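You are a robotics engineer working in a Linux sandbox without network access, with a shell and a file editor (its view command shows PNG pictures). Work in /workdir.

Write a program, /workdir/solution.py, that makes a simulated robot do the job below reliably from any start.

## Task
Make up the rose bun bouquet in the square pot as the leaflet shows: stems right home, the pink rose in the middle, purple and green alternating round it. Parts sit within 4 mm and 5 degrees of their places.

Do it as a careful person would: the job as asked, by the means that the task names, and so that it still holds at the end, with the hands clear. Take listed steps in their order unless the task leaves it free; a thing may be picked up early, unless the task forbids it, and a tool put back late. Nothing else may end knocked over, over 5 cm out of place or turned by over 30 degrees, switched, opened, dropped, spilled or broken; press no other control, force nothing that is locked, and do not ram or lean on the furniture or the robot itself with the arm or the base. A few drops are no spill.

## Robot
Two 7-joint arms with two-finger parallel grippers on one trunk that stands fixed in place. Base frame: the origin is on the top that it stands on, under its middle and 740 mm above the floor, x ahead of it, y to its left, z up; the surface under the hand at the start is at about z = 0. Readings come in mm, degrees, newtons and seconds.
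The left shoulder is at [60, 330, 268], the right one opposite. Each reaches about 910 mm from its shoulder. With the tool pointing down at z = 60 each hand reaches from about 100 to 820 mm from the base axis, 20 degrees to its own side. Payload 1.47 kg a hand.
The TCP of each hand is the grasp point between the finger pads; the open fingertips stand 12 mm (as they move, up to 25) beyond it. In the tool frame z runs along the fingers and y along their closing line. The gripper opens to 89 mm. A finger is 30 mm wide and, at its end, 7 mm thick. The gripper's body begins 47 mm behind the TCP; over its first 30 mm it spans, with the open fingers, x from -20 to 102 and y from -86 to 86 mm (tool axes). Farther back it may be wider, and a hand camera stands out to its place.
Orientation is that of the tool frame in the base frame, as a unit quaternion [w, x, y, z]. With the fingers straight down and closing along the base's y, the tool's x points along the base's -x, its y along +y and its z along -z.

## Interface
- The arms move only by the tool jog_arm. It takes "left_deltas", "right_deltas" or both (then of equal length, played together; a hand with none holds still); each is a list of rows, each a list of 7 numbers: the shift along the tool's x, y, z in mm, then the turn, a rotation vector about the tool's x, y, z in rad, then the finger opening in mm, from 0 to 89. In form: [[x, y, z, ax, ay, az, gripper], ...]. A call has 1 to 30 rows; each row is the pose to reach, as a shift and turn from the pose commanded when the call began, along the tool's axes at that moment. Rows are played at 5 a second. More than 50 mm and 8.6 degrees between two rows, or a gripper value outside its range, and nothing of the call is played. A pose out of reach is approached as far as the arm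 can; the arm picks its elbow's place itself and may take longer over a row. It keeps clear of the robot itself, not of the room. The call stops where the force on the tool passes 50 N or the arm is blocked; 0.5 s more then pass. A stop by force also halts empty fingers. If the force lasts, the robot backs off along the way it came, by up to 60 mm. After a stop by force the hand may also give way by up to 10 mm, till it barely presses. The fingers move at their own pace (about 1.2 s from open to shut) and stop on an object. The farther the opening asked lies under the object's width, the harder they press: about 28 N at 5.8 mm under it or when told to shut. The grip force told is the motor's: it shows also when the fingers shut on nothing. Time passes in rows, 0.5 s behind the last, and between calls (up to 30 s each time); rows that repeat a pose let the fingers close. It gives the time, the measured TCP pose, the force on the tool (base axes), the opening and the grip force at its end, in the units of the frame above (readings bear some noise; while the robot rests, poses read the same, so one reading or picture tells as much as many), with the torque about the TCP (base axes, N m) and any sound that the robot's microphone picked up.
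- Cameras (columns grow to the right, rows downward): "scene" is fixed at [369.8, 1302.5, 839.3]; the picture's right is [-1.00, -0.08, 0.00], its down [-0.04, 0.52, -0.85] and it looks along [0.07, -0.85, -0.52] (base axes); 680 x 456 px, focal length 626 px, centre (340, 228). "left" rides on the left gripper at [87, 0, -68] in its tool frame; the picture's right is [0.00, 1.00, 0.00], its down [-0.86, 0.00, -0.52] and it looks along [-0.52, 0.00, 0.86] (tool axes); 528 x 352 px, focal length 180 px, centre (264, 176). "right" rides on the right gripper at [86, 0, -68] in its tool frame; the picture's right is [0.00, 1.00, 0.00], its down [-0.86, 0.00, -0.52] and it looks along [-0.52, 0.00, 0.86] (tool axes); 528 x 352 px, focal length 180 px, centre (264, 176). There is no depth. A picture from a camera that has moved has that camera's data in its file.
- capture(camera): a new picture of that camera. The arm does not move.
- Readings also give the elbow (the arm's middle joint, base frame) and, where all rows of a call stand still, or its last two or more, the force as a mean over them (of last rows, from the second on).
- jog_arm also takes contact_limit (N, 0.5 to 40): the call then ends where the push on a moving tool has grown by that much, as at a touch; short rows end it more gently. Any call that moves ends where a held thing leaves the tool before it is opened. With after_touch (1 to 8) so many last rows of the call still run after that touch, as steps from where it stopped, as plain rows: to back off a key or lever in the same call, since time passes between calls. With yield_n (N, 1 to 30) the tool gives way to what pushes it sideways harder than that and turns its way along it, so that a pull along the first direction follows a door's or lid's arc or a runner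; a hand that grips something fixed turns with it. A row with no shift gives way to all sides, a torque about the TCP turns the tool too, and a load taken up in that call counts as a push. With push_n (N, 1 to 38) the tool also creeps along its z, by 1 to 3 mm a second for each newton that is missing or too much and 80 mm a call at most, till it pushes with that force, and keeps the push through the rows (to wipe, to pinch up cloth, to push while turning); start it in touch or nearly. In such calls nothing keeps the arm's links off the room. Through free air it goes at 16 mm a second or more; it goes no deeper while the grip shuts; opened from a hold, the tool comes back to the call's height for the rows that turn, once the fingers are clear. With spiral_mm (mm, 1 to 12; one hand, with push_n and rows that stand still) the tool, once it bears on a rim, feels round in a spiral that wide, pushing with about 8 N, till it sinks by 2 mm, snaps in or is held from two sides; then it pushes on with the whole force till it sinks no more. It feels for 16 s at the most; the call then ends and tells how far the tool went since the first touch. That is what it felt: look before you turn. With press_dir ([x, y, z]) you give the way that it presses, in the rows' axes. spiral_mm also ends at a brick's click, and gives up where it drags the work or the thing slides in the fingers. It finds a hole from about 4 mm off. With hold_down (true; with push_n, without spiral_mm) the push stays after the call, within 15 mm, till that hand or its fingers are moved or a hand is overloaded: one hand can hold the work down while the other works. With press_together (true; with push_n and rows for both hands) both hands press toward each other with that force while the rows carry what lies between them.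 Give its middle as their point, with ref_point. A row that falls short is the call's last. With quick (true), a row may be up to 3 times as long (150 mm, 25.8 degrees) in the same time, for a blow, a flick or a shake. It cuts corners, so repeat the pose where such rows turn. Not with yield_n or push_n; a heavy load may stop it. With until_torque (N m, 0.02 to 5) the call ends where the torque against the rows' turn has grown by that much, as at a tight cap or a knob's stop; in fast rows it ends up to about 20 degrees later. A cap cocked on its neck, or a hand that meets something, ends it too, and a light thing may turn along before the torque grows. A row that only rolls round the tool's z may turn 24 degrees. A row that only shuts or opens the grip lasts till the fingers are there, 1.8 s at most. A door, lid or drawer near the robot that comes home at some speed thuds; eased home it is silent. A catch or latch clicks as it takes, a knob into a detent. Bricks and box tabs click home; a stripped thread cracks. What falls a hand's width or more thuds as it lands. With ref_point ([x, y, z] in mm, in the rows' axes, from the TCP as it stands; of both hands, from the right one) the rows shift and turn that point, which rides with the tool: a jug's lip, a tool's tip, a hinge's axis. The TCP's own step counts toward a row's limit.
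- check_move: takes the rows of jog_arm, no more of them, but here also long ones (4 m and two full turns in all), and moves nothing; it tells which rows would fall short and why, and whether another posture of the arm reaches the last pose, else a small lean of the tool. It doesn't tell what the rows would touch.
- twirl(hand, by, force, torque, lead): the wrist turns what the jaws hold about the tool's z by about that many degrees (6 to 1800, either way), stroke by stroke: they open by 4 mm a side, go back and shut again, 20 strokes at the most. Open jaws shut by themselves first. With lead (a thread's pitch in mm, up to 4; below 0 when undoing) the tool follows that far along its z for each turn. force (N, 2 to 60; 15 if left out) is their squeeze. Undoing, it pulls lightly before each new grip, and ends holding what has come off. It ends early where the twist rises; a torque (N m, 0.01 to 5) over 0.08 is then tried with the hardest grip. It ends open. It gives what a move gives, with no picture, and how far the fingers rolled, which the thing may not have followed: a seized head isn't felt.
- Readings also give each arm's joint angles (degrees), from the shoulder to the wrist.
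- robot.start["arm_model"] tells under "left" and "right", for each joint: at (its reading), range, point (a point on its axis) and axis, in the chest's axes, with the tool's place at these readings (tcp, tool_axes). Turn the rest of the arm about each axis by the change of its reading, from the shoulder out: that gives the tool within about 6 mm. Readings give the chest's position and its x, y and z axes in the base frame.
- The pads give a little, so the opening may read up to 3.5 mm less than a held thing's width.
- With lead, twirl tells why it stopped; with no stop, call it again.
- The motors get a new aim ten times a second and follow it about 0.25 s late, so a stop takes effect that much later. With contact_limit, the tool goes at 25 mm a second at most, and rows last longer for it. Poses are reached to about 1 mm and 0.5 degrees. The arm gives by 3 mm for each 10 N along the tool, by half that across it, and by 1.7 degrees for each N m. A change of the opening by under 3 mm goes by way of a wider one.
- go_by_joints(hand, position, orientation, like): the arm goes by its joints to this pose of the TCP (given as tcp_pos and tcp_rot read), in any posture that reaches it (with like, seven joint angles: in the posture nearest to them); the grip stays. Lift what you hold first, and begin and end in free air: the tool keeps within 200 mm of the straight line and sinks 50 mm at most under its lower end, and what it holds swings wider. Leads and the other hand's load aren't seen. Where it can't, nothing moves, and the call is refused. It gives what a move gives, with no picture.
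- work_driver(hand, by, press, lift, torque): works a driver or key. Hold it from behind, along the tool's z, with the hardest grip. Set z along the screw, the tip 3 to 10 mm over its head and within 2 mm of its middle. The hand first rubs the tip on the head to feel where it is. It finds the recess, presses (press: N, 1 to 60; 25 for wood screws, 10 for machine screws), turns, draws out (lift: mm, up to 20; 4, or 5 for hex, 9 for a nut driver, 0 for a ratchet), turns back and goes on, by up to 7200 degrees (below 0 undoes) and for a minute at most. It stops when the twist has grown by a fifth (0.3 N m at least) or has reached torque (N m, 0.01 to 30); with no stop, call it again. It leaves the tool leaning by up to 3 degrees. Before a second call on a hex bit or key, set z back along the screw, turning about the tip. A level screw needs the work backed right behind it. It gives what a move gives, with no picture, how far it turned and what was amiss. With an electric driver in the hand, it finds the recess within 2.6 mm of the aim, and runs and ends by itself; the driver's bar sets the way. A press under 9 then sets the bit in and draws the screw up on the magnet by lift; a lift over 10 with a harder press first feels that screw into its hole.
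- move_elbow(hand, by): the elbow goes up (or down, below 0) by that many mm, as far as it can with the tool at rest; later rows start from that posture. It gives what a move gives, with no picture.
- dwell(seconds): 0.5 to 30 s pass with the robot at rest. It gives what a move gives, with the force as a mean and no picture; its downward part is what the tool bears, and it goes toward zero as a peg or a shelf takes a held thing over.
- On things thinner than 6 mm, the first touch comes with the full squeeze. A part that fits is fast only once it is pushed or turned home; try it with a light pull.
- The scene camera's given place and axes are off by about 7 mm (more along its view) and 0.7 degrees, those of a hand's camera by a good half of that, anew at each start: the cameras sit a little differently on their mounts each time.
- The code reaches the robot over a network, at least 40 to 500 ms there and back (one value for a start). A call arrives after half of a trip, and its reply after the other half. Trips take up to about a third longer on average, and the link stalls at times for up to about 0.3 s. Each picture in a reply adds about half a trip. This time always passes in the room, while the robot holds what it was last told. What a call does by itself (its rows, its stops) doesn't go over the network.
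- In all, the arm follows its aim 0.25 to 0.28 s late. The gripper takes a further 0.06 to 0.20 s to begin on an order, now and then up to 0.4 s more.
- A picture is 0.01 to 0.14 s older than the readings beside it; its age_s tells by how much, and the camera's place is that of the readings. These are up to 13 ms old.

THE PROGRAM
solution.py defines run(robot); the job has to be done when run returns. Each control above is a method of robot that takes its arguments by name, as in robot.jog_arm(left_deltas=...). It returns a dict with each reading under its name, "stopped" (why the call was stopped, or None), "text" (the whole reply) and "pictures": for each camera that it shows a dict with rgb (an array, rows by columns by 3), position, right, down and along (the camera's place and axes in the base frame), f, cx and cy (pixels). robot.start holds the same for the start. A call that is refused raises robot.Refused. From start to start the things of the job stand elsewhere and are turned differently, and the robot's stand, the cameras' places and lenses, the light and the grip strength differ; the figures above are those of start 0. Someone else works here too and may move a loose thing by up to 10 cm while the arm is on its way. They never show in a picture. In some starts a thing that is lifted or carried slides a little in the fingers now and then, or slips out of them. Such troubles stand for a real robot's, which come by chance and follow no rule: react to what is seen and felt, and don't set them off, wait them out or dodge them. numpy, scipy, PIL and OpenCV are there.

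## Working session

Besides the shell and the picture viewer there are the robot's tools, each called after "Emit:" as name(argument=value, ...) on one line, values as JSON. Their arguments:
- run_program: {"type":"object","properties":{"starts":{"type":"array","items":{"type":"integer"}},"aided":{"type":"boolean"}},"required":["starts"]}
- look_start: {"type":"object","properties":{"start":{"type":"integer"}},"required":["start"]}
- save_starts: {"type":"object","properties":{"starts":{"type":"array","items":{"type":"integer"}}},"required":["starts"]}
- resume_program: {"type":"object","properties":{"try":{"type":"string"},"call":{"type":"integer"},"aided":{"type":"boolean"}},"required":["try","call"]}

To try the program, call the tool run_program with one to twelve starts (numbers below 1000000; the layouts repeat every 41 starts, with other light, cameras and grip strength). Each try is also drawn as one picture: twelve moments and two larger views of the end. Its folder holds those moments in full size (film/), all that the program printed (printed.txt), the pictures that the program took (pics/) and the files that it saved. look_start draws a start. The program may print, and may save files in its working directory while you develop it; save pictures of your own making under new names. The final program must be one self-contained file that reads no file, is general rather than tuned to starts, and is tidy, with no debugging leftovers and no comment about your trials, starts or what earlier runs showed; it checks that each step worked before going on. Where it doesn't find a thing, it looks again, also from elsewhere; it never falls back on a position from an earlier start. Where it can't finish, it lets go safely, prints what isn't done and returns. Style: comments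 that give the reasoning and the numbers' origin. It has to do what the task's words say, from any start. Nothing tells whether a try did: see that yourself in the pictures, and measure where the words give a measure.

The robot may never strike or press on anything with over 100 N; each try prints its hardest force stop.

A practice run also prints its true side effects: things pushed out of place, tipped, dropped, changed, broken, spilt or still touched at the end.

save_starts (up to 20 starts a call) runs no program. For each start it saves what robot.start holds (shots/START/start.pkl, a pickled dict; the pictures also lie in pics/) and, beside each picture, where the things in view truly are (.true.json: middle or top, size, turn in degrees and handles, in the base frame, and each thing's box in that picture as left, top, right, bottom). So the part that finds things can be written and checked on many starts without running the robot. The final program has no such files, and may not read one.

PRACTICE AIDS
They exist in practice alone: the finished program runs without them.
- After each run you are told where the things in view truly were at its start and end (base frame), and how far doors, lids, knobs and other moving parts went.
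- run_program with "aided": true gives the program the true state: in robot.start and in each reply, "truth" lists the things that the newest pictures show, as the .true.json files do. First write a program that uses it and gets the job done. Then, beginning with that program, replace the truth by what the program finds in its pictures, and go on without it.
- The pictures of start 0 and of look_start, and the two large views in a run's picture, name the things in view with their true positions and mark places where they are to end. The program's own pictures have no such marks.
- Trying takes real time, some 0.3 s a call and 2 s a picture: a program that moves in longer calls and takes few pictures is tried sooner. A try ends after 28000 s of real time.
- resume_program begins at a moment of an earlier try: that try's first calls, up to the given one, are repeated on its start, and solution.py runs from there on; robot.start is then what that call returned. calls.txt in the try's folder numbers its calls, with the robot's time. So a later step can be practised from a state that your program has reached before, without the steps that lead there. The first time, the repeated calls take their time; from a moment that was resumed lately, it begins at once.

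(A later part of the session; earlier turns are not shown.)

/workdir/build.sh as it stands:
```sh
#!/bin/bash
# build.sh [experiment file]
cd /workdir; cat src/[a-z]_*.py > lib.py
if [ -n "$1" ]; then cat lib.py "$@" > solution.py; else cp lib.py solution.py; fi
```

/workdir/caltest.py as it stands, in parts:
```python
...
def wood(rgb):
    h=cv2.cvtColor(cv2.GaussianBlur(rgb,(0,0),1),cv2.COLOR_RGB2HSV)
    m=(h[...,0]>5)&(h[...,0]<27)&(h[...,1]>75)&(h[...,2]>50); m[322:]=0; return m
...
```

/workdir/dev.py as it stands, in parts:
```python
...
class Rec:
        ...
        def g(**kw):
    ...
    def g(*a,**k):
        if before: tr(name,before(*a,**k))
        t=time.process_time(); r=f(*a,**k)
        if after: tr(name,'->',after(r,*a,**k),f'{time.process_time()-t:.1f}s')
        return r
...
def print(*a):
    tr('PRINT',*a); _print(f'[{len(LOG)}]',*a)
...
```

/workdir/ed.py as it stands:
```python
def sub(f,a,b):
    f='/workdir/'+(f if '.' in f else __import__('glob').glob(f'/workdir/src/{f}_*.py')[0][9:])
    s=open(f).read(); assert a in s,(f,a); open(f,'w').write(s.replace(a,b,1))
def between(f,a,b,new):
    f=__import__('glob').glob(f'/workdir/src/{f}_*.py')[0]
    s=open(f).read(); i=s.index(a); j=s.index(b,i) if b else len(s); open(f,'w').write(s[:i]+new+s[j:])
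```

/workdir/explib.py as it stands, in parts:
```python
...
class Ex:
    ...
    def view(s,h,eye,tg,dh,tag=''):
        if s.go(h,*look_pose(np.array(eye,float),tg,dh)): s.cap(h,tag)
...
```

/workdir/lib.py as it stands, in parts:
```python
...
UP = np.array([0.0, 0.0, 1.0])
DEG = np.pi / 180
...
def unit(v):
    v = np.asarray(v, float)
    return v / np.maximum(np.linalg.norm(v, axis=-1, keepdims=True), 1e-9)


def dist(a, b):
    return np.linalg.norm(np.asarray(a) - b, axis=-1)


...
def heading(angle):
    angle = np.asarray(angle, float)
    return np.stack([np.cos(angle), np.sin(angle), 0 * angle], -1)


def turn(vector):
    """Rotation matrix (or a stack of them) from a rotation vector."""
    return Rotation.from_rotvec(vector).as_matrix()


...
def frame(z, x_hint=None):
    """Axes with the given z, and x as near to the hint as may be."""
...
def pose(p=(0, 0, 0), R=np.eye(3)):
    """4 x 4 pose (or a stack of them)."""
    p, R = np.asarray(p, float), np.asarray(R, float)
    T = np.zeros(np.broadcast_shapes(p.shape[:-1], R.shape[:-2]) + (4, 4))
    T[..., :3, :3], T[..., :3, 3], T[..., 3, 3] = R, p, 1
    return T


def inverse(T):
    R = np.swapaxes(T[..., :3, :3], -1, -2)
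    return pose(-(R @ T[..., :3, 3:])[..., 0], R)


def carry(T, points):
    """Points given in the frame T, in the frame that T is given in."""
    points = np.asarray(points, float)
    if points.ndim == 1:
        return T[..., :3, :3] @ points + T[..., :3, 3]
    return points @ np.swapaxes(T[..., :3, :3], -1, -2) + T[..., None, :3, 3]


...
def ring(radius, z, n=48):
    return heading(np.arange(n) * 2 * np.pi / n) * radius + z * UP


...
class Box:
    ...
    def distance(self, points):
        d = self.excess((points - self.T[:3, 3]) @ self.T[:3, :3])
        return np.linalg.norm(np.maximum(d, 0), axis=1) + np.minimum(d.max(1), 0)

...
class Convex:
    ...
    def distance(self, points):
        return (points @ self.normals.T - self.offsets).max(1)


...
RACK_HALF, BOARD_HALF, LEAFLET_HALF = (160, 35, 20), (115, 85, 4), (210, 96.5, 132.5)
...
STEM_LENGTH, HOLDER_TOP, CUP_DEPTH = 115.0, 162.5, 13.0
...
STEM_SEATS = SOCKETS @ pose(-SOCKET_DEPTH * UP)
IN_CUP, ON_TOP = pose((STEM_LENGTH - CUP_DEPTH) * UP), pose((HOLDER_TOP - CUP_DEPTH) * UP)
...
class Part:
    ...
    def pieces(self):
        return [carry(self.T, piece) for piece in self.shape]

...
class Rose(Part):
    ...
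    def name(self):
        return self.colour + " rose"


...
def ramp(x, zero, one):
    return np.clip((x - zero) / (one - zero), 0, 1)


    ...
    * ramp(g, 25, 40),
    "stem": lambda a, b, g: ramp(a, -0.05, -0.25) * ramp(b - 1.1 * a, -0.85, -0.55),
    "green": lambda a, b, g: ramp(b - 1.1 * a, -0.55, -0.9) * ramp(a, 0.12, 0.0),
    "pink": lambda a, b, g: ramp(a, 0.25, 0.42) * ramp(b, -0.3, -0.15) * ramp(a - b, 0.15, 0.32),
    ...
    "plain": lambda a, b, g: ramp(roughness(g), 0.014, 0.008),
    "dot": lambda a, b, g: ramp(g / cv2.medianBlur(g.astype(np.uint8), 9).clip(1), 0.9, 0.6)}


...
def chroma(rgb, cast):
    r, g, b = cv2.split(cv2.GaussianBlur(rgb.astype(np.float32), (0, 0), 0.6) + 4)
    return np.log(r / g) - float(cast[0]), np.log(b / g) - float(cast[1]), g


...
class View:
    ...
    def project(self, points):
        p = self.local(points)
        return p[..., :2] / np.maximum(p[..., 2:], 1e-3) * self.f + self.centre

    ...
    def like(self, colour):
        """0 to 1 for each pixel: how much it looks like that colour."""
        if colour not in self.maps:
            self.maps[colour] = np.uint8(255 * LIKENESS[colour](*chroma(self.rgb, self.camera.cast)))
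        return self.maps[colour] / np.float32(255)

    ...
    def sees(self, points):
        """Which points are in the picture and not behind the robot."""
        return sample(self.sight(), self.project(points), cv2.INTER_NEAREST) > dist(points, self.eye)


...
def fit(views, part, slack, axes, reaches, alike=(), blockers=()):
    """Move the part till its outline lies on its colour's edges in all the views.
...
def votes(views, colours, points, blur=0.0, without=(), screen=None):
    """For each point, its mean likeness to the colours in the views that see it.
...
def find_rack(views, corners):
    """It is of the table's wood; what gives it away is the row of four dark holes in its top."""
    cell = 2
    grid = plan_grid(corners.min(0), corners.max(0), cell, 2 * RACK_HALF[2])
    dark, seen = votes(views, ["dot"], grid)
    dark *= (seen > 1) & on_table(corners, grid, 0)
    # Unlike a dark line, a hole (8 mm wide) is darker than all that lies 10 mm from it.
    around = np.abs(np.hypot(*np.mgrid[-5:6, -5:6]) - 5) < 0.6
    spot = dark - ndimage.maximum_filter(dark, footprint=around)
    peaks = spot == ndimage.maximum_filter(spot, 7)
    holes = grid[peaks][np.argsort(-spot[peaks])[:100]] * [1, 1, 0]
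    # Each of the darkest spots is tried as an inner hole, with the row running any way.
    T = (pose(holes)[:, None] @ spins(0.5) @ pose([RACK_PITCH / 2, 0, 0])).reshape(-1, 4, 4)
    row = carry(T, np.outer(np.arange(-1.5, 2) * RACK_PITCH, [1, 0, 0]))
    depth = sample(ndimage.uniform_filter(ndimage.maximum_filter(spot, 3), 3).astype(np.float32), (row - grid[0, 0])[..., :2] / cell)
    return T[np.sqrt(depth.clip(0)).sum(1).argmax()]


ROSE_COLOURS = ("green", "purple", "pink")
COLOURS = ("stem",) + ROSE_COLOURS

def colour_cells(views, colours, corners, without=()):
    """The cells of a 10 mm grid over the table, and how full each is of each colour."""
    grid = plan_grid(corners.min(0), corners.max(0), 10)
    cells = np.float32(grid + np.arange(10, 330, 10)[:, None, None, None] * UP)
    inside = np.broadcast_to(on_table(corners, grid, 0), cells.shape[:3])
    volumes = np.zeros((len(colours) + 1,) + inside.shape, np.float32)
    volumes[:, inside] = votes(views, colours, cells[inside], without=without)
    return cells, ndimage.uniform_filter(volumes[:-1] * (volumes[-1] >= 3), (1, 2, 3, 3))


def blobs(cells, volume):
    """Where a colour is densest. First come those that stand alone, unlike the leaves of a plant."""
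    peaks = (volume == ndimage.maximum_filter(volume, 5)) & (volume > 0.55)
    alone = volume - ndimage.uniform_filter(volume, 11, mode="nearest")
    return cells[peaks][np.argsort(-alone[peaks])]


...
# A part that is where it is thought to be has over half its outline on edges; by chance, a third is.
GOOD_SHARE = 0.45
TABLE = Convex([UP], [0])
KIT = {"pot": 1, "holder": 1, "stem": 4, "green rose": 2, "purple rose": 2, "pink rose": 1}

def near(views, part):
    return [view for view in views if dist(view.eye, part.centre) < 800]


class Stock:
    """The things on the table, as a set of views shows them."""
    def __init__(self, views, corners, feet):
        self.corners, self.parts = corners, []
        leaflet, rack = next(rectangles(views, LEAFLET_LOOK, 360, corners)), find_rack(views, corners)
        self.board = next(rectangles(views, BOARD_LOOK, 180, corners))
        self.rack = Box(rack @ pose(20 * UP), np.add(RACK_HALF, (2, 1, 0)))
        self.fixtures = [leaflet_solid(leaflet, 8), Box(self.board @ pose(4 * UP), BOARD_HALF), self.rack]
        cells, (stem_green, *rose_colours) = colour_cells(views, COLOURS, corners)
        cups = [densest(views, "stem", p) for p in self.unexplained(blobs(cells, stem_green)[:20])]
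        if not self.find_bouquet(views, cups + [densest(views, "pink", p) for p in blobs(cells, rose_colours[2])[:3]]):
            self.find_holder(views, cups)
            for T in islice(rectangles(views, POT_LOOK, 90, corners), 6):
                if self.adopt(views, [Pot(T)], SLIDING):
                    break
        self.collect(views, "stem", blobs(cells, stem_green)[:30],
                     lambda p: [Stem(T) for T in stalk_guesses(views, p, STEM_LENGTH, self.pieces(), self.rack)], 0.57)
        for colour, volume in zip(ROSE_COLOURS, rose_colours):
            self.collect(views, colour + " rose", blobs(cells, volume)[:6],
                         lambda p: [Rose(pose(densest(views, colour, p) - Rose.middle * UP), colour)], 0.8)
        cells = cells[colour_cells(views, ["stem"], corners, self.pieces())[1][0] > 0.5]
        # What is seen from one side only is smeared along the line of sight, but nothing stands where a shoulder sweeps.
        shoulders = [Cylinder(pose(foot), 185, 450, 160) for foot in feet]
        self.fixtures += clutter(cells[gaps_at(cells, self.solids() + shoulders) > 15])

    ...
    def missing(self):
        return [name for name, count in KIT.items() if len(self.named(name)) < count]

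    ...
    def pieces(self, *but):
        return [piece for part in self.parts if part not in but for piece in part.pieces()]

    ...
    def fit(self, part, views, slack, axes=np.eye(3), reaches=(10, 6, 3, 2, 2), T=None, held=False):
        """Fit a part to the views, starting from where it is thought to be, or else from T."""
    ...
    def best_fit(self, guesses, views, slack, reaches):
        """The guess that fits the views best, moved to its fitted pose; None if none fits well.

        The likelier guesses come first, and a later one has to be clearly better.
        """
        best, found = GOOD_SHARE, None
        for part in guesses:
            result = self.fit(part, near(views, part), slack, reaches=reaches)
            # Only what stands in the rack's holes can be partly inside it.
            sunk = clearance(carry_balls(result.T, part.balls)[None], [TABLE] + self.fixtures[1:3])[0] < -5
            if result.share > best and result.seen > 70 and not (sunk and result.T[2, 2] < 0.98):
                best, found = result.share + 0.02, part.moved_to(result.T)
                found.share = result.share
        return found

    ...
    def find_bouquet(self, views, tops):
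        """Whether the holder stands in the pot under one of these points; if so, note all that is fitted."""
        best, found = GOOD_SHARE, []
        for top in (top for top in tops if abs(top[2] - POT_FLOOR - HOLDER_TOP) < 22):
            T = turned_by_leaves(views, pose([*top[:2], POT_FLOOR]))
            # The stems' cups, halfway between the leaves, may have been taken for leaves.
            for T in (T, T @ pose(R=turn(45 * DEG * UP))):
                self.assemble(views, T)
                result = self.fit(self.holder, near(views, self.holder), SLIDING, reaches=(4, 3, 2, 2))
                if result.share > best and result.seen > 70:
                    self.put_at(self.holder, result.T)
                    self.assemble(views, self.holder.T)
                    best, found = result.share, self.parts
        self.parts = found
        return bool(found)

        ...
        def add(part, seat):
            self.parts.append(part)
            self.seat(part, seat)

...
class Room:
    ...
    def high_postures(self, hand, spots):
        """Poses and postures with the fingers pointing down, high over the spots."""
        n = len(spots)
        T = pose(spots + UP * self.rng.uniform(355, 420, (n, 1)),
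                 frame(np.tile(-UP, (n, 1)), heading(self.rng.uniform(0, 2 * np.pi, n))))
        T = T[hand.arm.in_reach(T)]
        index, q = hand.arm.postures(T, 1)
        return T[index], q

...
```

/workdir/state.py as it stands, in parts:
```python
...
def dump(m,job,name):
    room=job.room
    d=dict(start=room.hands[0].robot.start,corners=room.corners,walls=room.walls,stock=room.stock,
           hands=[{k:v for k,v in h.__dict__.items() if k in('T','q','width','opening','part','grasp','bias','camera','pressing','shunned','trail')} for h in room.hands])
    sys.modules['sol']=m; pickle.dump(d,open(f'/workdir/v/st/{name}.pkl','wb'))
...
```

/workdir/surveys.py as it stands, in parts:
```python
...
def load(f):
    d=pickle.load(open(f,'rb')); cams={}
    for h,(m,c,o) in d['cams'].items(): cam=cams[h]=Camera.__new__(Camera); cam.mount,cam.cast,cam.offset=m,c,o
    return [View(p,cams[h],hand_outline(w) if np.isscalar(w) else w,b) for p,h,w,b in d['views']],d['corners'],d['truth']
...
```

```bash
cd /workdir && cat > e_.py <<'E'
from ed import *
sub('f','''def colour_cells(views, colours, corners, without=()):''','''def colour_cells(views, colours, corners, rack, without=()):''')
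sub('f','''    volumes[:, inside] = votes(views, colours, cells[inside], without=without)
''','''    volumes[:, inside] = votes(views, colours, cells[inside], without=without)
    # The rack is low, but hides what lies close behind it.
    beside = inside & (rack.distance(cells.reshape(-1, 3)).reshape(inside.shape) < 70) & (cells[..., 2] < 45)
    volumes[:, beside] = votes(views, colours, cells[beside], without=without, screen=rack)
''')
sub('g','colour_cells(views, COLOURS, corners)','colour_cells(views, COLOURS, corners, self.rack)')
sub('g','colour_cells(views, ["stem"], corners, self.pieces())','colour_cells(views, ["stem"], corners, self.rack, self.pieces())')
sub('g','''    return [view for view in views if dist(view.eye, part.centre) < 800]
''','''    """The nearest views of the part; from further off, a rod is less than two pixels wide."""
    showing = (view for view in views if view.sees(carry(part.T, part.marks)).mean() > 0.3)
    return sorted(showing, key=lambda view: dist(view.eye, part.centre))[:NEAREST]
''')
sub('g','GOOD_SHARE = 0.45\n','GOOD_SHARE = 0.45\nNEAREST = 7\n')
sub('j','''        """Poses and postures with the fingers pointing down, high over the spots."""
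        n = len(spots)
        T = pose(spots + UP * self.rng.uniform(355, 420, (n, 1)),
                 frame(np.tile(-UP, (n, 1)), heading(self.rng.uniform(0, 2 * np.pi, n))))
''','''        """Poses and postures high over the spots. The fingers point down, and where it is far, outward."""
        n = len(spots)
        out = unit(spots - hand.arm.foot) * 0.7 * ramp(dist(spots, hand.arm.foot), 550, 750)[:, None]
        T = pose(spots + UP * self.rng.uniform(355, 420, (n, 1)),
                 frame(out - UP, heading(self.rng.uniform(0, 2 * np.pi, n))))
''')
E
python3 e_.py && ./build.sh dev.py && cat > t26.py <<'E'
# shares of true and false candidates, for several numbers of nearest views
from surveys import *
KEY={'pot':'gift','holder':'holder','stem':'cupped'}
out=[]
_bf=Stock.best_fit
def bf(self,guesses,views,slack,reaches):
    global NEAREST
    for part in guesses:
        row=[]
        for N in (5,7,10,99):
            NEAREST=N; W=near(views,part) if N<99 else [v for v in views if dist(v.eye,part.centre)<800]
            r=self.fit(part,W,slack,reaches=reaches)
            ts=[t for t in truth if KEY.get(part.name,part.name.split()[0]+' steamed') in t['name']]
            c=carry(r.T,UP*{'pot':43.5,'holder':81.7,'stem':57.5}.get(part.name,20.8)); e=min([dist(t['centre'],c) for t in ts],default=-1)
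            row.append((r.share,r.seen,e))
        out.append((f,part.name,part.centre,row))
    NEAREST=7
    return _bf(self,guesses,views,slack,reaches)
Stock.best_fit=bf
F=sorted(glob.glob('v/sv/*.pkl'))[int(sys.argv[1])::2]
for f in F:
    V,corners,truth=load(f); S=Stock(V,corners,np.array([[60,330,0],[60,-330,0.]]))
    if S.missing(): print(f,S.missing(),flush=True)
pickle.dump(out,open(f'v/t26_{sys.argv[1]}.pkl','wb'))
E
(timeout 1500 python3 t26.py 0 > v/t26_0.txt 2>&1 &) ; timeout 1500 python3 t26.py 1; cat v/t26_0.txt
```

```text
v/sv/013_start26_714.pkl ['pot', 'holder', 'stem']
Still running in the background as job /tmp/bash_jobs.1000/0720f70a814f (pid 10474).
```

```bash
cd /workdir && cat /tmp/bash_jobs.1000/0720f70a814f/stdout; sleep 20; ls v/t26*; cat > t27.py <<'E'
import pickle,numpy as np
np.set_printoptions(suppress=True,precision=2,linewidth=220)
O=pickle.load(open('v/t26_0.pkl','rb'))+pickle.load(open('v/t26_1.pkl','rb'))
for name in ('stem','holder','pot','rose'):
    for j,N in enumerate((5,7,10,99)):
        # best true share per (file, place); false = far from any truth
        T={}; Fa=[]
        for f,n,c,row in O:
            if name not in n: continue
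            s,seen,e=row[j]
            if 0<=e<6: k=(f,tuple((c/60).round())); T[k]=max(T.get(k,(0,0)),(s,seen))
            elif e>70 and seen>70: Fa.append(s)
        t=np.array(list(T.values()))
        print(name,N,len(t),'true low',np.sort(t[:,0])[:8],'med',np.median(t[:,0]).round(2),'seen low',np.sort(t[:,1])[:3],'| false top',np.sort(Fa)[::-1][:8],len(Fa))
E
python3 t27.py
```

```text
v/sv/013_start26_714.pkl ['pot', 'holder', 'stem']
v/sv/022_start27_91.pkl ['stem']
v/t26_0.pkl
v/t26_0.txt
v/t26_1.pkl
stem 5 223 true low [0.49 0.5  0.51 0.51 0.51 0.52 0.52 0.54] med 0.73 seen low [206. 217. 240.] | false top [0.5  0.48 0.48 0.48 0.47 0.46 0.45 0.44] 336
stem 7 223 true low [0.49 0.5  0.51 0.51 0.51 0.52 0.52 0.54] med 0.73 seen low [206. 217. 240.] | false top [0.5  0.48 0.48 0.48 0.47 0.46 0.45 0.44] 336
stem 10 223 true low [0.49 0.5  0.51 0.51 0.51 0.52 0.52 0.54] med 0.73 seen low [206. 217. 240.] | false top [0.5  0.48 0.48 0.48 0.47 0.46 0.45 0.44] 336
stem 99 222 true low [0.48 0.48 0.5  0.52 0.53 0.53 0.53 0.54] med 0.71 seen low [139. 160. 165.] | false top [0.48 0.48 0.47 0.46 0.44 0.44 0.43 0.43] 272
holder 5 41 true low [0.61 0.63 0.71 0.75 0.77 0.78 0.79 0.8 ] med 0.87 seen low [741. 829. 867.] | false top [0.3  0.29 0.28 0.24 0.24 0.24 0.24 0.23] 143
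holder 7 41 true low [0.61 0.63 0.71 0.75 0.77 0.78 0.79 0.8 ] med 0.87 seen low [741. 829. 867.] | false top [0.3  0.29 0.28 0.24 0.24 0.24 0.24 0.23] 143
holder 10 41 true low [0.61 0.63 0.71 0.75 0.77 0.78 0.79 0.8 ] med 0.87 seen low [741. 829. 867.] | false top [0.3  0.29 0.28 0.24 0.24 0.24 0.24 0.23] 143
holder 99 41 true low [0.59 0.63 0.74 0.74 0.75 0.75 0.75 0.75] med 0.8 seen low [789. 895. 945.] | false top [0.27 0.27 0.27 0.25 0.24 0.23 0.23 0.23] 140
pot 5 41 true low [0.64 0.65 0.68 0.69 0.74 0.75 0.75 0.75] med 0.82 seen low [568. 569. 577.] | false top [0.17 0.01 0.01 0.   0.  ] 5
pot 7 41 true low [0.64 0.65 0.68 0.69 0.74 0.75 0.75 0.75] med 0.82 seen low [568. 569. 577.] | false top [0.17 0.01 0.01 0.   0.  ] 5
pot 10 41 true low [0.64 0.65 0.68 0.69 0.74 0.75 0.75 0.75] med 0.82 seen low [568. 569. 577.] | false top [0.17 0.01 0.01 0.   0.  ] 5
pot 99 41 true low [0.63 0.67 0.67 0.68 0.7  0.71 0.72 0.72] med 0.8 seen low [701. 724. 755.] | false top [0.22 0.01 0.   0.   0.  ] 5
rose 5 324 true low [0.63 0.72 0.89 0.89 0.89 0.9  0.9  0.91] med 0.99 seen low [129. 129. 148.] | false top [] 0
rose 7 324 true low [0.63 0.72 0.89 0.89 0.89 0.9  0.9  0.91] med 0.99 seen low [129. 129. 148.] | false top [] 0
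rose 10 324 true low [0.63 0.72 0.89 0.89 0.89 0.9  0.9  0.91] med 0.99 seen low [129. 129. 148.] | false top [] 0
rose 99 324 true low [0.54 0.62 0.82 0.82 0.87 0.89 0.9  0.9 ] med 0.99 seen low [111. 129. 129.] | false top [] 0
```

```bash
cd /workdir && python3 - <<'E'
import pickle,numpy as np
np.set_printoptions(suppress=True,precision=0,linewidth=220)
O=pickle.load(open('v/t26_0.pkl','rb'))+pickle.load(open('v/t26_1.pkl','rb'))
for f,n,c,row in O:
    s,seen,e=row[1]
    if n=='stem' and ((e>70 and s>0.42 and seen>70) or (e<6 and s<0.53)): print(f[5:-4],c,f'{s:.2f}/{seen} e{e:.0f}')
E
cat > t28.py <<'E'
from surveys import *
V,corners,truth=load('v/sv/022_start27_91.pkl')
p=np.array([862,388,24.]); ims=[]
for v in sorted(V,key=lambda v:dist(v.eye,p)):
    if v.sees(p[None])[0]:
        u=v.project(p).round().astype(int); im=cv2.copyMakeBorder(v.rgb[...,::-1],40,40,40,40,0)[u[1]:u[1]+80,u[0]:u[0]+80]; lk=cv2.copyMakeBorder(np.uint8(255*v.like('stem')),40,40,40,40,0)[u[1]:u[1]+80,u[0]:u[0]+80]
        im=cv2.resize(np.vstack([im,np.dstack([lk]*3)]),None,fx=2.5,fy=2.5,interpolation=cv2.INTER_CUBIC); cv2.putText(im,f'{dist(v.eye,p):.0f}',(3,20),0,.6,(255,255,0),2); ims.append(im)
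ims=ims[:16]
while len(ims)%8: ims.append(ims[0]*0)
cv2.imwrite('v/a.png',np.vstack([np.hstack(ims[i:i+8]) for i in range(0,len(ims),8)]))
rack=Box(find_rack(V,corners)@pose(20*UP),np.add(RACK_HALF,(2,1,0)))
cells,vol=colour_cells(V,['stem'],corners,rack); m=dist(cells,p)<30; print(vol[0][m].max(),cells[m][vol[0][m].argmax()])
E
python3 t28.py
```

```text
015_start0_487 [586.   2.  29.] 0.53/307 e1
018_start17_222 [512. 495.  26.] 0.45/366 e79
018_start17_45 [512. 495.  26.] 0.48/384 e72
019_start25_45 [815. 521.  24.] 0.50/342 e2
019_start25_45 [815. 520.  19.] 0.51/344 e2
019_start25_45 [815. 521.  24.] 0.51/344 e2
020_start21_45 [789. 255.  24.] 0.51/385 e1
020_start21_45 [794. 255.  19.] 0.49/333 e1
020_start21_45 [798. 256.  17.] 0.47/337 e2
013_start26_714 [323.  84. 149.] 0.48/487 e4
013_start26_714 [317.  89. 144.] 0.52/499 e2
013_start26_714 [213.  99. 149.] 0.49/528 e5
015_start0_365 [ 221. -486.   66.] 0.44/121 e649
015_start0_365 [ 223. -494.   63.] 0.42/135 e662
018_start15_46 [792. 458.  24.] 0.51/337 e2
018_start15_46 [793. 458.   0.] 0.51/338 e2
018_start15_46 [798. 454.  -9.] 0.26/349 e5
018_start17_616 [517. 490.  26.] 0.42/405 e80
018_start17_616 [512. 501.  24.] 0.53/478 e6
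019_start19_320 [ 212. -498.   57.] 0.48/103 e730
019_start25_471 [ 288. -424.   66.] 0.46/205 e679
021_start17_40 [362. 333.  16.] 0.43/469 e72
021_start17_40 [517. 498.  26.] 0.48/360 e73
021_start22_216 [505.  83.  24.] 0.51/342 e1
021_start22_216 [505.  83.  24.] 0.51/339 e1
021_start22_216 [510.  81.  21.] 0.52/344 e1
021_start25_105 [643. 140.  24.] 0.51/403 e3
021_start25_44 [815. 521.  24.] 0.49/351 e2
021_start25_44 [815. 520.  19.] 0.49/350 e2
021_start25_44 [815. 521.  24.] 0.50/350 e2
021_start25_44 [ 288. -440.   57.] 0.50/130 e756
021_start25_44 [ 288. -440.   57.] 0.47/137 e754
0.7385432 [866. 384.  40.]
```

View /workdir/v/a.png

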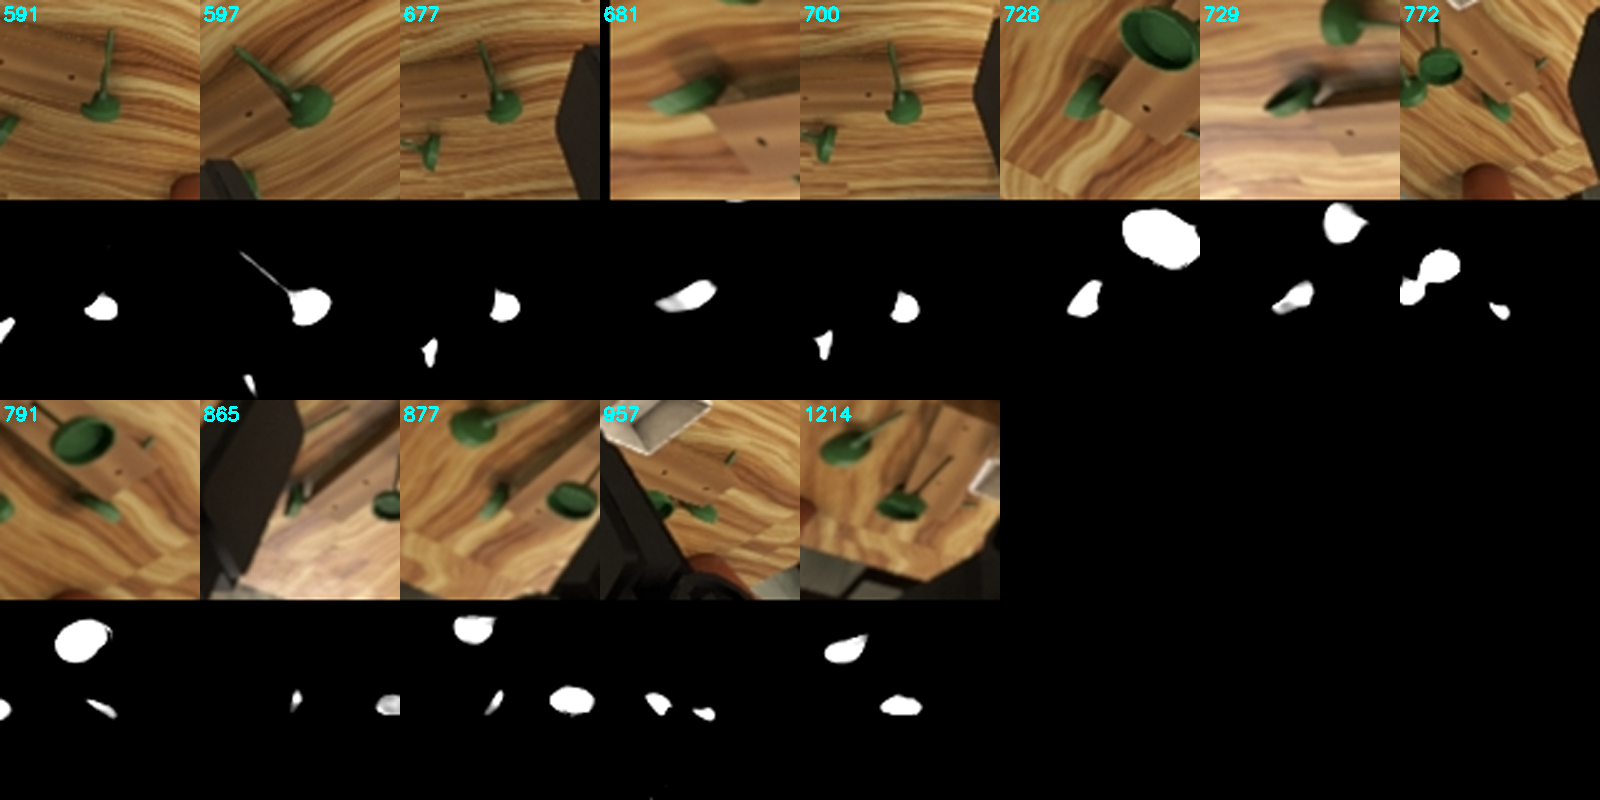

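```bash
cd /workdir && cat > t29.py <<'E'
from surveys import *
def rodlike(a,b,g):
    ma=cv2.medianBlur(np.uint8(np.clip(100*a+100,0,255)),9)/np.float32(100)-1
    mg=cv2.medianBlur(g.astype(np.uint8),9).clip(1)
    return ramp(a-ma,-0.08,-0.25)*ramp(g/mg,1.1,0.95)*ramp(b,-0.25,-0.35)*ramp(a,0.3,0.15)*ramp(b-1.1*a,-1.1,-0.85)
ims=[]
for f,i in (('022_start27_91',None),('021_start25_44',None),('018_start15_46',None)):
    V,corners,truth=load(f'v/sv/{f}.pkl')
    p=np.array([750,330,24.])
    for v in sorted([v for v in V if v.sees(p[None])[0]],key=lambda v:dist(v.eye,p))[1:4:2]:
        r=rodlike(*chroma(v.rgb,v.camera.cast)); s=v.like('stem')
        ims.append(np.hstack([v.rgb[...,::-1],np.uint8(255*np.dstack([0*s,s,r]))])[:300])
cv2.imwrite('v/a.png',np.vstack([np.hstack(ims[i:i+2]) for i in range(0,6,2)]))
E
python3 t29.py
```

```text
(no output)
```

View /workdir/v/a.png

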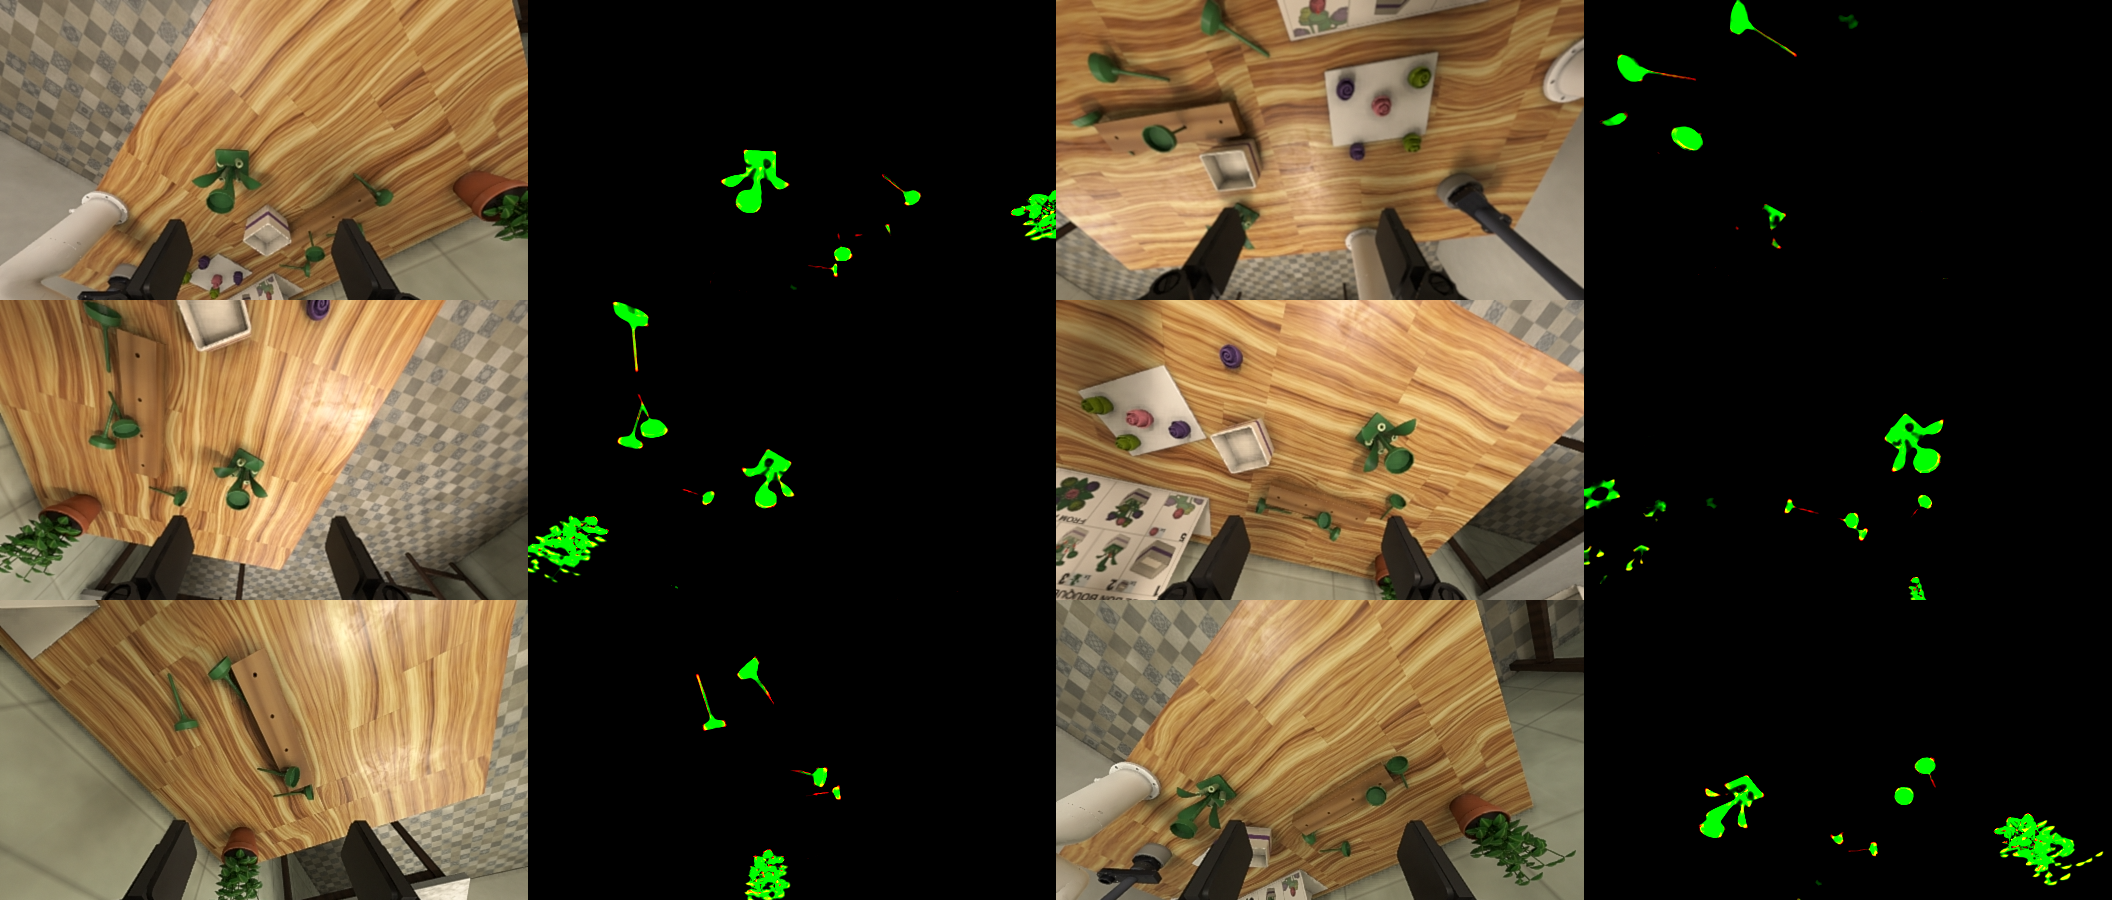

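```bash
cd /workdir && cat > e_.py <<'E'
from ed import *
sub('e','''    "stem": lambda a, b, g: ramp(a, -0.05, -0.25) * ramp(b - 1.1 * a, -0.85, -0.55),
''','''    "stem": lambda a, b, g: np.maximum(ramp(a, -0.05, -0.25) * ramp(b - 1.1 * a, -0.85, -0.55), thin_green(a, b, g)),
''')
sub('e','''    "dot": lambda a, b, g: ramp(g / cv2.medianBlur(g.astype(np.uint8), 9).clip(1), 0.9, 0.6)}
''','''    "dot": lambda a, b, g: ramp(g / around(g), 0.9, 0.6)}


def around(image):
    """The median of the 9 x 9 pixels round each pixel, for values from 1 to 255."""
    return cv2.medianBlur(image.clip(1, 255).astype(np.uint8), 9)


def thin_green(a, b, g):
    """From afar a rod blurs into the wood. It is still greener than what lies round it, and no lighter."""
    greener = around(100 * a + 100) / np.float32(100) - 1 - a
    return (ramp(greener, 0.08, 0.25) * ramp(g / around(g), 1.1, 0.95) * ramp(a, 0.3, 0.15)
            * ramp(b, -0.25, -0.35) * ramp(b - 1.1 * a, -1.1, -0.85))
''')
sub('f','''    around = np.abs(np.hypot(*np.mgrid[-5:6, -5:6]) - 5) < 0.6
    spot = dark - ndimage.maximum_filter(dark, footprint=around)
''','''    circle = np.abs(np.hypot(*np.mgrid[-5:6, -5:6]) - 5) < 0.6
    spot = dark - ndimage.maximum_filter(dark, footprint=circle)
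''')
sub('g','[:NEAREST]','[:8]')
sub('g','NEAREST = 7\n','')
E
python3 e_.py && ./build.sh dev.py && cat > t26.py <<'E'
# shares of true and false candidates
from surveys import *
KEY={'pot':'gift','holder':'holder','stem':'cupped'}
out=[]
_fit=Stock.fit
def fit_(self,part,views,slack,*a,**k):
    r=_fit(self,part,views,slack,*a,**k)
    ts=[t for t in truth if KEY.get(part.name,part.name.split()[0]+' steamed') in t['name']]
    c=carry(r.T,UP*{'pot':43.5,'holder':81.7,'stem':57.5}.get(part.name,20.8)); e=min([dist(t['centre'],c) for t in ts],default=-1)
    out.append((f,part.name,part.centre,[(r.share,r.seen,e)]*4)); return r
Stock.fit=fit_
F=sorted(glob.glob('v/sv/*.pkl'))[int(sys.argv[1])::2]
for f in F:
    V,corners,truth=load(f); S=Stock(V,corners,np.array([[60,330,0],[60,-330,0.]])); bad=[]
    for p in S.parts:
        ts=[t for t in truth if KEY.get(p.name,p.name.split()[0]+' steamed') in t['name']]
        c=carry(p.T,UP*{'pot':43.5,'holder':81.7,'stem':57.5}.get(p.name,20.8)); e=min([dist(t['centre'],c) for t in ts],default=-1)
        if e>6: bad.append(f'{p.name} e{e:.0f} {p.share:.2f}')
    if S.missing() or bad: print(f,S.missing(),bad,flush=True)
pickle.dump(out,open(f'v/t26_{sys.argv[1]}.pkl','wb'))
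E
sed -i 's/enumerate((5,7,10,99))/enumerate((8,))/' t27.py
(OMP_NUM_THREADS=1 timeout 570 python3 t26.py 0 > v/t26_0.txt 2>&1 &) ; OMP_NUM_THREADS=1 timeout 570 python3 t26.py 1; sleep 5; cat v/t26_0.txt; python3 t27.py
```

```text
v/sv/013_start26_714.pkl ['pot', 'holder', 'stem'] ['stem e7 0.51']
v/sv/015_start0_862.pkl [] ['pink rose e9 0.94']
v/sv/019_start25_471.pkl [] ['stem e680 0.47', 'purple rose e9 0.97']
v/sv/019_start25_687.pkl [] ['purple rose e9 0.69']
v/sv/019_start25_901.pkl [] ['purple rose e9 0.70']
v/sv/015_start0_764.pkl [] ['pink rose e9 0.88']
v/sv/019_start25_519.pkl [] ['purple rose e11 0.97']
v/sv/019_start25_815.pkl [] ['purple rose e8 0.80']
v/sv/019_start25_982.pkl [] ['purple rose e8 0.81']
stem 8 218 true low [0.53 0.64 0.64 0.66 0.67 0.69 0.69 0.69] med 0.86 seen low [207. 216. 251.] | false top [0.48 0.47 0.47 0.46 0.46 0.43 0.43 0.41] 148
holder 8 71 true low [0.64 0.68 0.69 0.69 0.77 0.78 0.8  0.8 ] med 0.89 seen low [412. 464. 476.] | false top [0.28 0.28 0.26 0.26 0.26 0.25 0.25 0.25] 193
pot 8 41 true low [0.67 0.69 0.7  0.7  0.71 0.74 0.74 0.75] med 0.82 seen low [645. 646. 652.] | false top [0.2  0.02 0.01 0.   0.  ] 5
rose 8 324 true low [0.58 0.71 0.89 0.89 0.9  0.9  0.9  0.9 ] med 0.99 seen low [129. 148. 154.] | false top [] 0
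```

```bash
cd /workdir && cat > t30.py <<'E'
from surveys import *
import surveys
V,corners,truth=load(sys.argv[1])
print([(t['name'][:8],t['centre'],t['tilt']) for t in truth if 'hold' in t['name'] or 'cupp' in t['name']])
_fb=Stock.find_bouquet
def fb(self,views,tops): print(np.array(tops).round().tolist()); return _fb(self,views,tops)
Stock.find_bouquet=fb
_fit=Stock.fit
def fit_(self,part,views,slack,*a,**k):
    r=_fit(self,part,views,slack,*a,**k)
    if part.name=='holder': print(part.centre,len(self.parts),f'{r.share:.2f}/{r.seen}')
    return r
Stock.fit=fit_
S=Stock(V,corners,np.array([[60,330,0],[60,-330,0.]]))
cells,vol=colour_cells(V,['stem'],corners,S.rack); h=[t for t in truth if 'hold' in t['name']][0]; p=np.array(h['centre'])+UP*72
m=dist(cells,p)<30; print(p,vol[0][m].max(),cells[m][vol[0][m].argmax()]); b=blobs(cells,vol[0]); print(len(b),[(k,x) for k,x in enumerate(b) if dist(x,p)<100])
E
python3 t30.py v/sv/013_start26_714.pkl | head -30;  python3 t30.py v/sv/019_start25_471.pkl | head -1
```

```text
[('stem hol', [264.0, 86.0, 128.0], 0), ('cupped s', [305.0, 82.0, 114.0], 22), ('cupped s', [260.0, 44.0, 114.0], 22), ('cupped s', [222.0, 89.0, 114.0], 22), ('cupped s', [268.0, 128.0, 114.0], 22)]
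[[610.0, 614.0, 161.0], [681.0, 712.0, 120.0], [647.0, -537.0, 74.0], [648.0, 605.0, 132.0], [648.0, -544.0, 67.0], [648.0, -538.0, 68.0], [318.0, 81.0, 164.0], [648.0, -545.0, 59.0], [658.0, -554.0, 58.0], [649.0, -538.0, 60.0], [720.0, 762.0, 101.0], [658.0, -538.0, 59.0], [658.0, -546.0, 59.0], [649.0, -538.0, 50.0], [649.0, -546.0, 50.0], [676.0, -563.0, 48.0], [668.0, -563.0, 49.0], [649.0, -546.0, 40.0], [658.0, -555.0, 50.0], [658.0, -537.0, 50.0], [398.0, -222.0, 26.0]]
[609.8 614.1  95. ] 0 0.07/928
[318.4  81.2  95. ] 0 0.14/1312
[619.8 619.1  92.4] 0 0.07/891
[616.2 592.5  98.7] 0 0.05/923
[656.2 651.1 114.6] 0 0.14/431
[699.5 746.7  75.4] 0 0.15/365
[713.2 752.2  91.2] 0 0.18/247
[ 696.7 -565.5   34.2] 0 0.18/422
[ 692.2 -585.7   42.1] 0 0.12/475
[642.8 605.   93.5] 0 0.06/739
[677.3 636.   91.4] 0 0.08/440
[664.8 668.2 101.4] 0 0.08/456
[ 696.8 -587.7   31.3] 0 0.12/463
[ 716.  -556.6   39.1] 0 0.14/442
[ 701.6 -581.5   42.1] 0 0.09/444
[ 715.7 -560.4   39.9] 0 0.13/324
[313.4  86.2  95.1] 0 0.18/1302
[310.5  84.1 101.6] 0 0.19/1370
[290.4  67.2 117.4] 0 0.14/1823
[ 689.5 -589.6   26.9] 0 0.12/596
[ 707.2 -588.9   38.7] 0 0.09/409
[ 695.1 -589.3   31.6] 0 0.15/531
[ 706.1 -585.3   25.5] 0 0.14/484
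[ 716.5 -560.8   35.7] 0 0.12/386
[ 701.4 -578.5   43.5] 0 0.10/455
[ 716.8 -559.9   38.6] 0 0.12/329
[ 688.9 -586.5   43. ] 0 0.15/440
[734.6 799.3  67.9] 0 0.14/284
[('stem hol', [451.0, 229.0, 128.0], 0), ('cupped s', [475.0, 194.0, 114.0], 22), ('cupped s', [486.0, 252.0, 114.0], 22), ('cupped s', [428.0, 265.0, 114.0], 22), ('cupped s', [416.0, 206.0, 114.0], 22)]
```

```bash
cd /workdir && cat > e_.py <<'E'
from ed import *
sub('f','''    return cells[peaks][np.argsort(-alone[peaks])]
''','''    places = cells[peaks][np.argsort(-alone[peaks])]
    # A flat peak counts once.
    return places[~np.tril(dist(places[:, None], places) < 25, -1).any(1)]
''')
sub('g','''        best, found = GOOD_SHARE, None
        for part in guesses:''','''        best, found = FOUND_SHARE, None
        for part in guesses:''')
sub('g','''        best, found = GOOD_SHARE, []
''','''        best, found = FOUND_SHARE, []
''')
sub('g','''GOOD_SHARE = 0.45
''','''GOOD_SHARE = 0.45
# A search through many poses finds some that fit the twine or the plant half round, so it asks for more.
FOUND_SHARE = 0.53
''')
sub('g','self.rack)], 0.57)','self.rack)], 0.62)')
E
python3 e_.py && ./build.sh dev.py && cat > t31.py <<'E'
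from surveys import *
for f in sorted(glob.glob('v/sv/*.pkl')):
    V,corners,truth=load(f)
    h=[t for t in truth if 'hold' in t['name']]
    if not h or h[-1]['centre'][2]<120: continue
    h=h[-1]; T=pose([*h['centre'][:2],46],turn(UP*h['yaw']*DEG)); o=[]
    for seat in list(STEM_SEATS)+[ON_TOP@inverse(IN_CUP)]:
        occ=any('cupp' in t['name'] and dist(t['centre'],carry(T@seat,57.5*UP))<8 for t in truth)
        ro=[t['name'][:3] for t in truth if 'rose' in t['name'] and dist(t['centre'],carry(T@seat@IN_CUP,20.8*UP))<8]
        c=np.sum(votes(V,COLOURS,carry(T@seat,ring(16,STEM_LENGTH-7,8)))[:-1],0).mean()
        r=np.mean(votes(V,ROSE_COLOURS,carry(T@seat@IN_CUP,ring(8,24,6)))[:-1],1).max()
        o.append(f"{'S' if occ else '-'}{c:.2f} {ro[0] if ro else '---'}{r:.2f}")
    print(f[5:-4].ljust(18),' | '.join(o))
E
python3 t31.py
```

```text
013_start26_202    -0.24 ---0.01 | -0.34 ---0.00 | -0.30 ---0.00 | S0.98 ---0.00 | -0.97 ---0.00
013_start26_447    S0.97 ---0.01 | S0.98 ---0.01 | S1.00 ---0.04 | S0.99 gre0.90 | -1.00 ---0.01
013_start26_596    S0.95 ---0.00 | S0.95 ---0.01 | S1.00 ---0.02 | S1.00 gre0.97 | -1.00 ---0.00
013_start26_631    S0.86 ---0.00 | S0.89 ---0.00 | S1.00 ---0.04 | S0.98 gre0.95 | -1.00 ---0.01
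013_start26_714    S0.96 ---0.01 | S0.97 ---0.00 | S1.00 ---0.02 | S1.00 gre0.91 | -0.98 ---0.01
013_start26_867    S0.93 ---0.00 | S0.92 ---0.01 | S1.00 ---0.01 | S0.98 gre0.96 | -1.00 ---0.00
013_start26_959    S0.82 ---0.01 | S0.96 ---0.00 | S1.00 ---0.02 | S0.98 gre1.00 | -1.00 ---0.00
015_start0_229     -0.46 ---0.00 | -0.37 ---0.00 | -0.29 ---0.03 | -0.36 ---0.00 | -0.85 ---0.02
015_start0_365     S0.94 ---0.04 | -0.24 ---0.03 | -0.24 ---0.08 | -0.19 ---0.00 | -0.88 ---0.04
015_start0_487     S0.97 ---0.02 | S1.00 ---0.01 | -0.10 ---0.04 | S1.00 ---0.04 | -0.98 ---0.04
015_start0_764     S0.96 gre0.72 | S0.85 pur1.00 | S0.99 gre1.00 | S0.91 pur0.92 | -0.95 ---0.03
015_start0_862     S0.96 gre0.82 | S0.85 pur1.00 | S0.99 gre1.00 | S0.84 pur0.90 | -0.94 ---0.02
019_start19_185    -0.38 ---0.01 | S1.00 ---0.04 | -0.29 ---0.01 | -0.22 ---0.00 | -0.91 ---0.05
019_start19_320    -0.42 ---0.01 | S0.99 ---0.03 | -0.42 ---0.01 | S0.99 ---0.03 | -0.98 ---0.05
019_start25_273    S0.98 ---0.24 | -0.34 ---0.01 | S1.00 ---0.03 | S0.99 ---0.06 | -0.96 ---0.09
019_start25_471    S0.74 ---0.01 | S0.99 gre0.97 | S1.00 ---0.01 | S0.97 gre1.00 | -0.99 ---0.07
019_start25_519    S0.85 ---0.08 | S0.99 gre1.00 | S1.00 ---0.03 | S0.93 gre0.83 | -0.91 ---0.10
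019_start25_687    S1.00 ---0.00 | S0.99 gre0.99 | S1.00 ---0.04 | S0.97 gre1.00 | -0.94 ---0.02
019_start25_815    S0.83 pur1.00 | S0.99 gre1.00 | S0.99 ---0.07 | S0.90 gre0.90 | -0.85 ---0.03
019_start25_901    S0.84 pur1.00 | S0.99 gre0.90 | S0.99 ---0.09 | S0.88 gre0.80 | -0.81 ---0.06
019_start25_982    S0.83 pur1.00 | S0.99 gre1.00 | S0.99 ---0.01 | S0.97 gre0.82 | -0.97 ---0.07
019_start4_263     -0.52 ---0.07 | -0.46 ---0.00 | S0.89 ---0.01 | S0.95 ---0.00 | -1.00 ---0.03
019_start4_321     -0.52 ---0.00 | -0.42 ---0.00 | S0.91 ---0.02 | S1.00 ---0.04 | -1.00 ---0.04
019_start4_423     -0.41 ---0.02 | S0.93 ---0.01 | S0.99 ---0.08 | S1.00 ---0.01 | -0.95 ---0.02
019_start9_265     S0.93 ---0.00 | -0.13 ---0.07 | S1.00 ---0.06 | S1.00 ---0.03 | -0.99 ---0.03
019_start9_346     S0.98 ---0.00 | -0.13 ---0.05 | S0.94 ---0.05 | S1.00 ---0.03 | -0.99 ---0.03
021_start25_347    S1.00 ---0.08 | S0.94 ---0.02 | S0.93 ---0.04 | S1.00 ---0.04 | -0.95 ---0.12
022_start27_287    -0.36 ---0.01 | S0.88 ---0.05 | S0.96 ---0.01 | S0.97 ---0.02 | -0.97 ---0.14
022_start27_380    -0.18 ---0.02 | S0.96 ---0.03 | S1.00 ---0.04 | S1.00 ---0.04 | -1.00 ---0.04
022_start27_448    -0.41 ---0.08 | S0.99 ---0.08 | S0.99 ---0.03 | S0.99 ---0.04 | -0.97 ---0.09
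022_start27_512    -0.31 ---0.06 | S0.88 ---0.01 | S1.00 ---0.01 | S0.99 ---0.04 | -0.99 ---0.07
```

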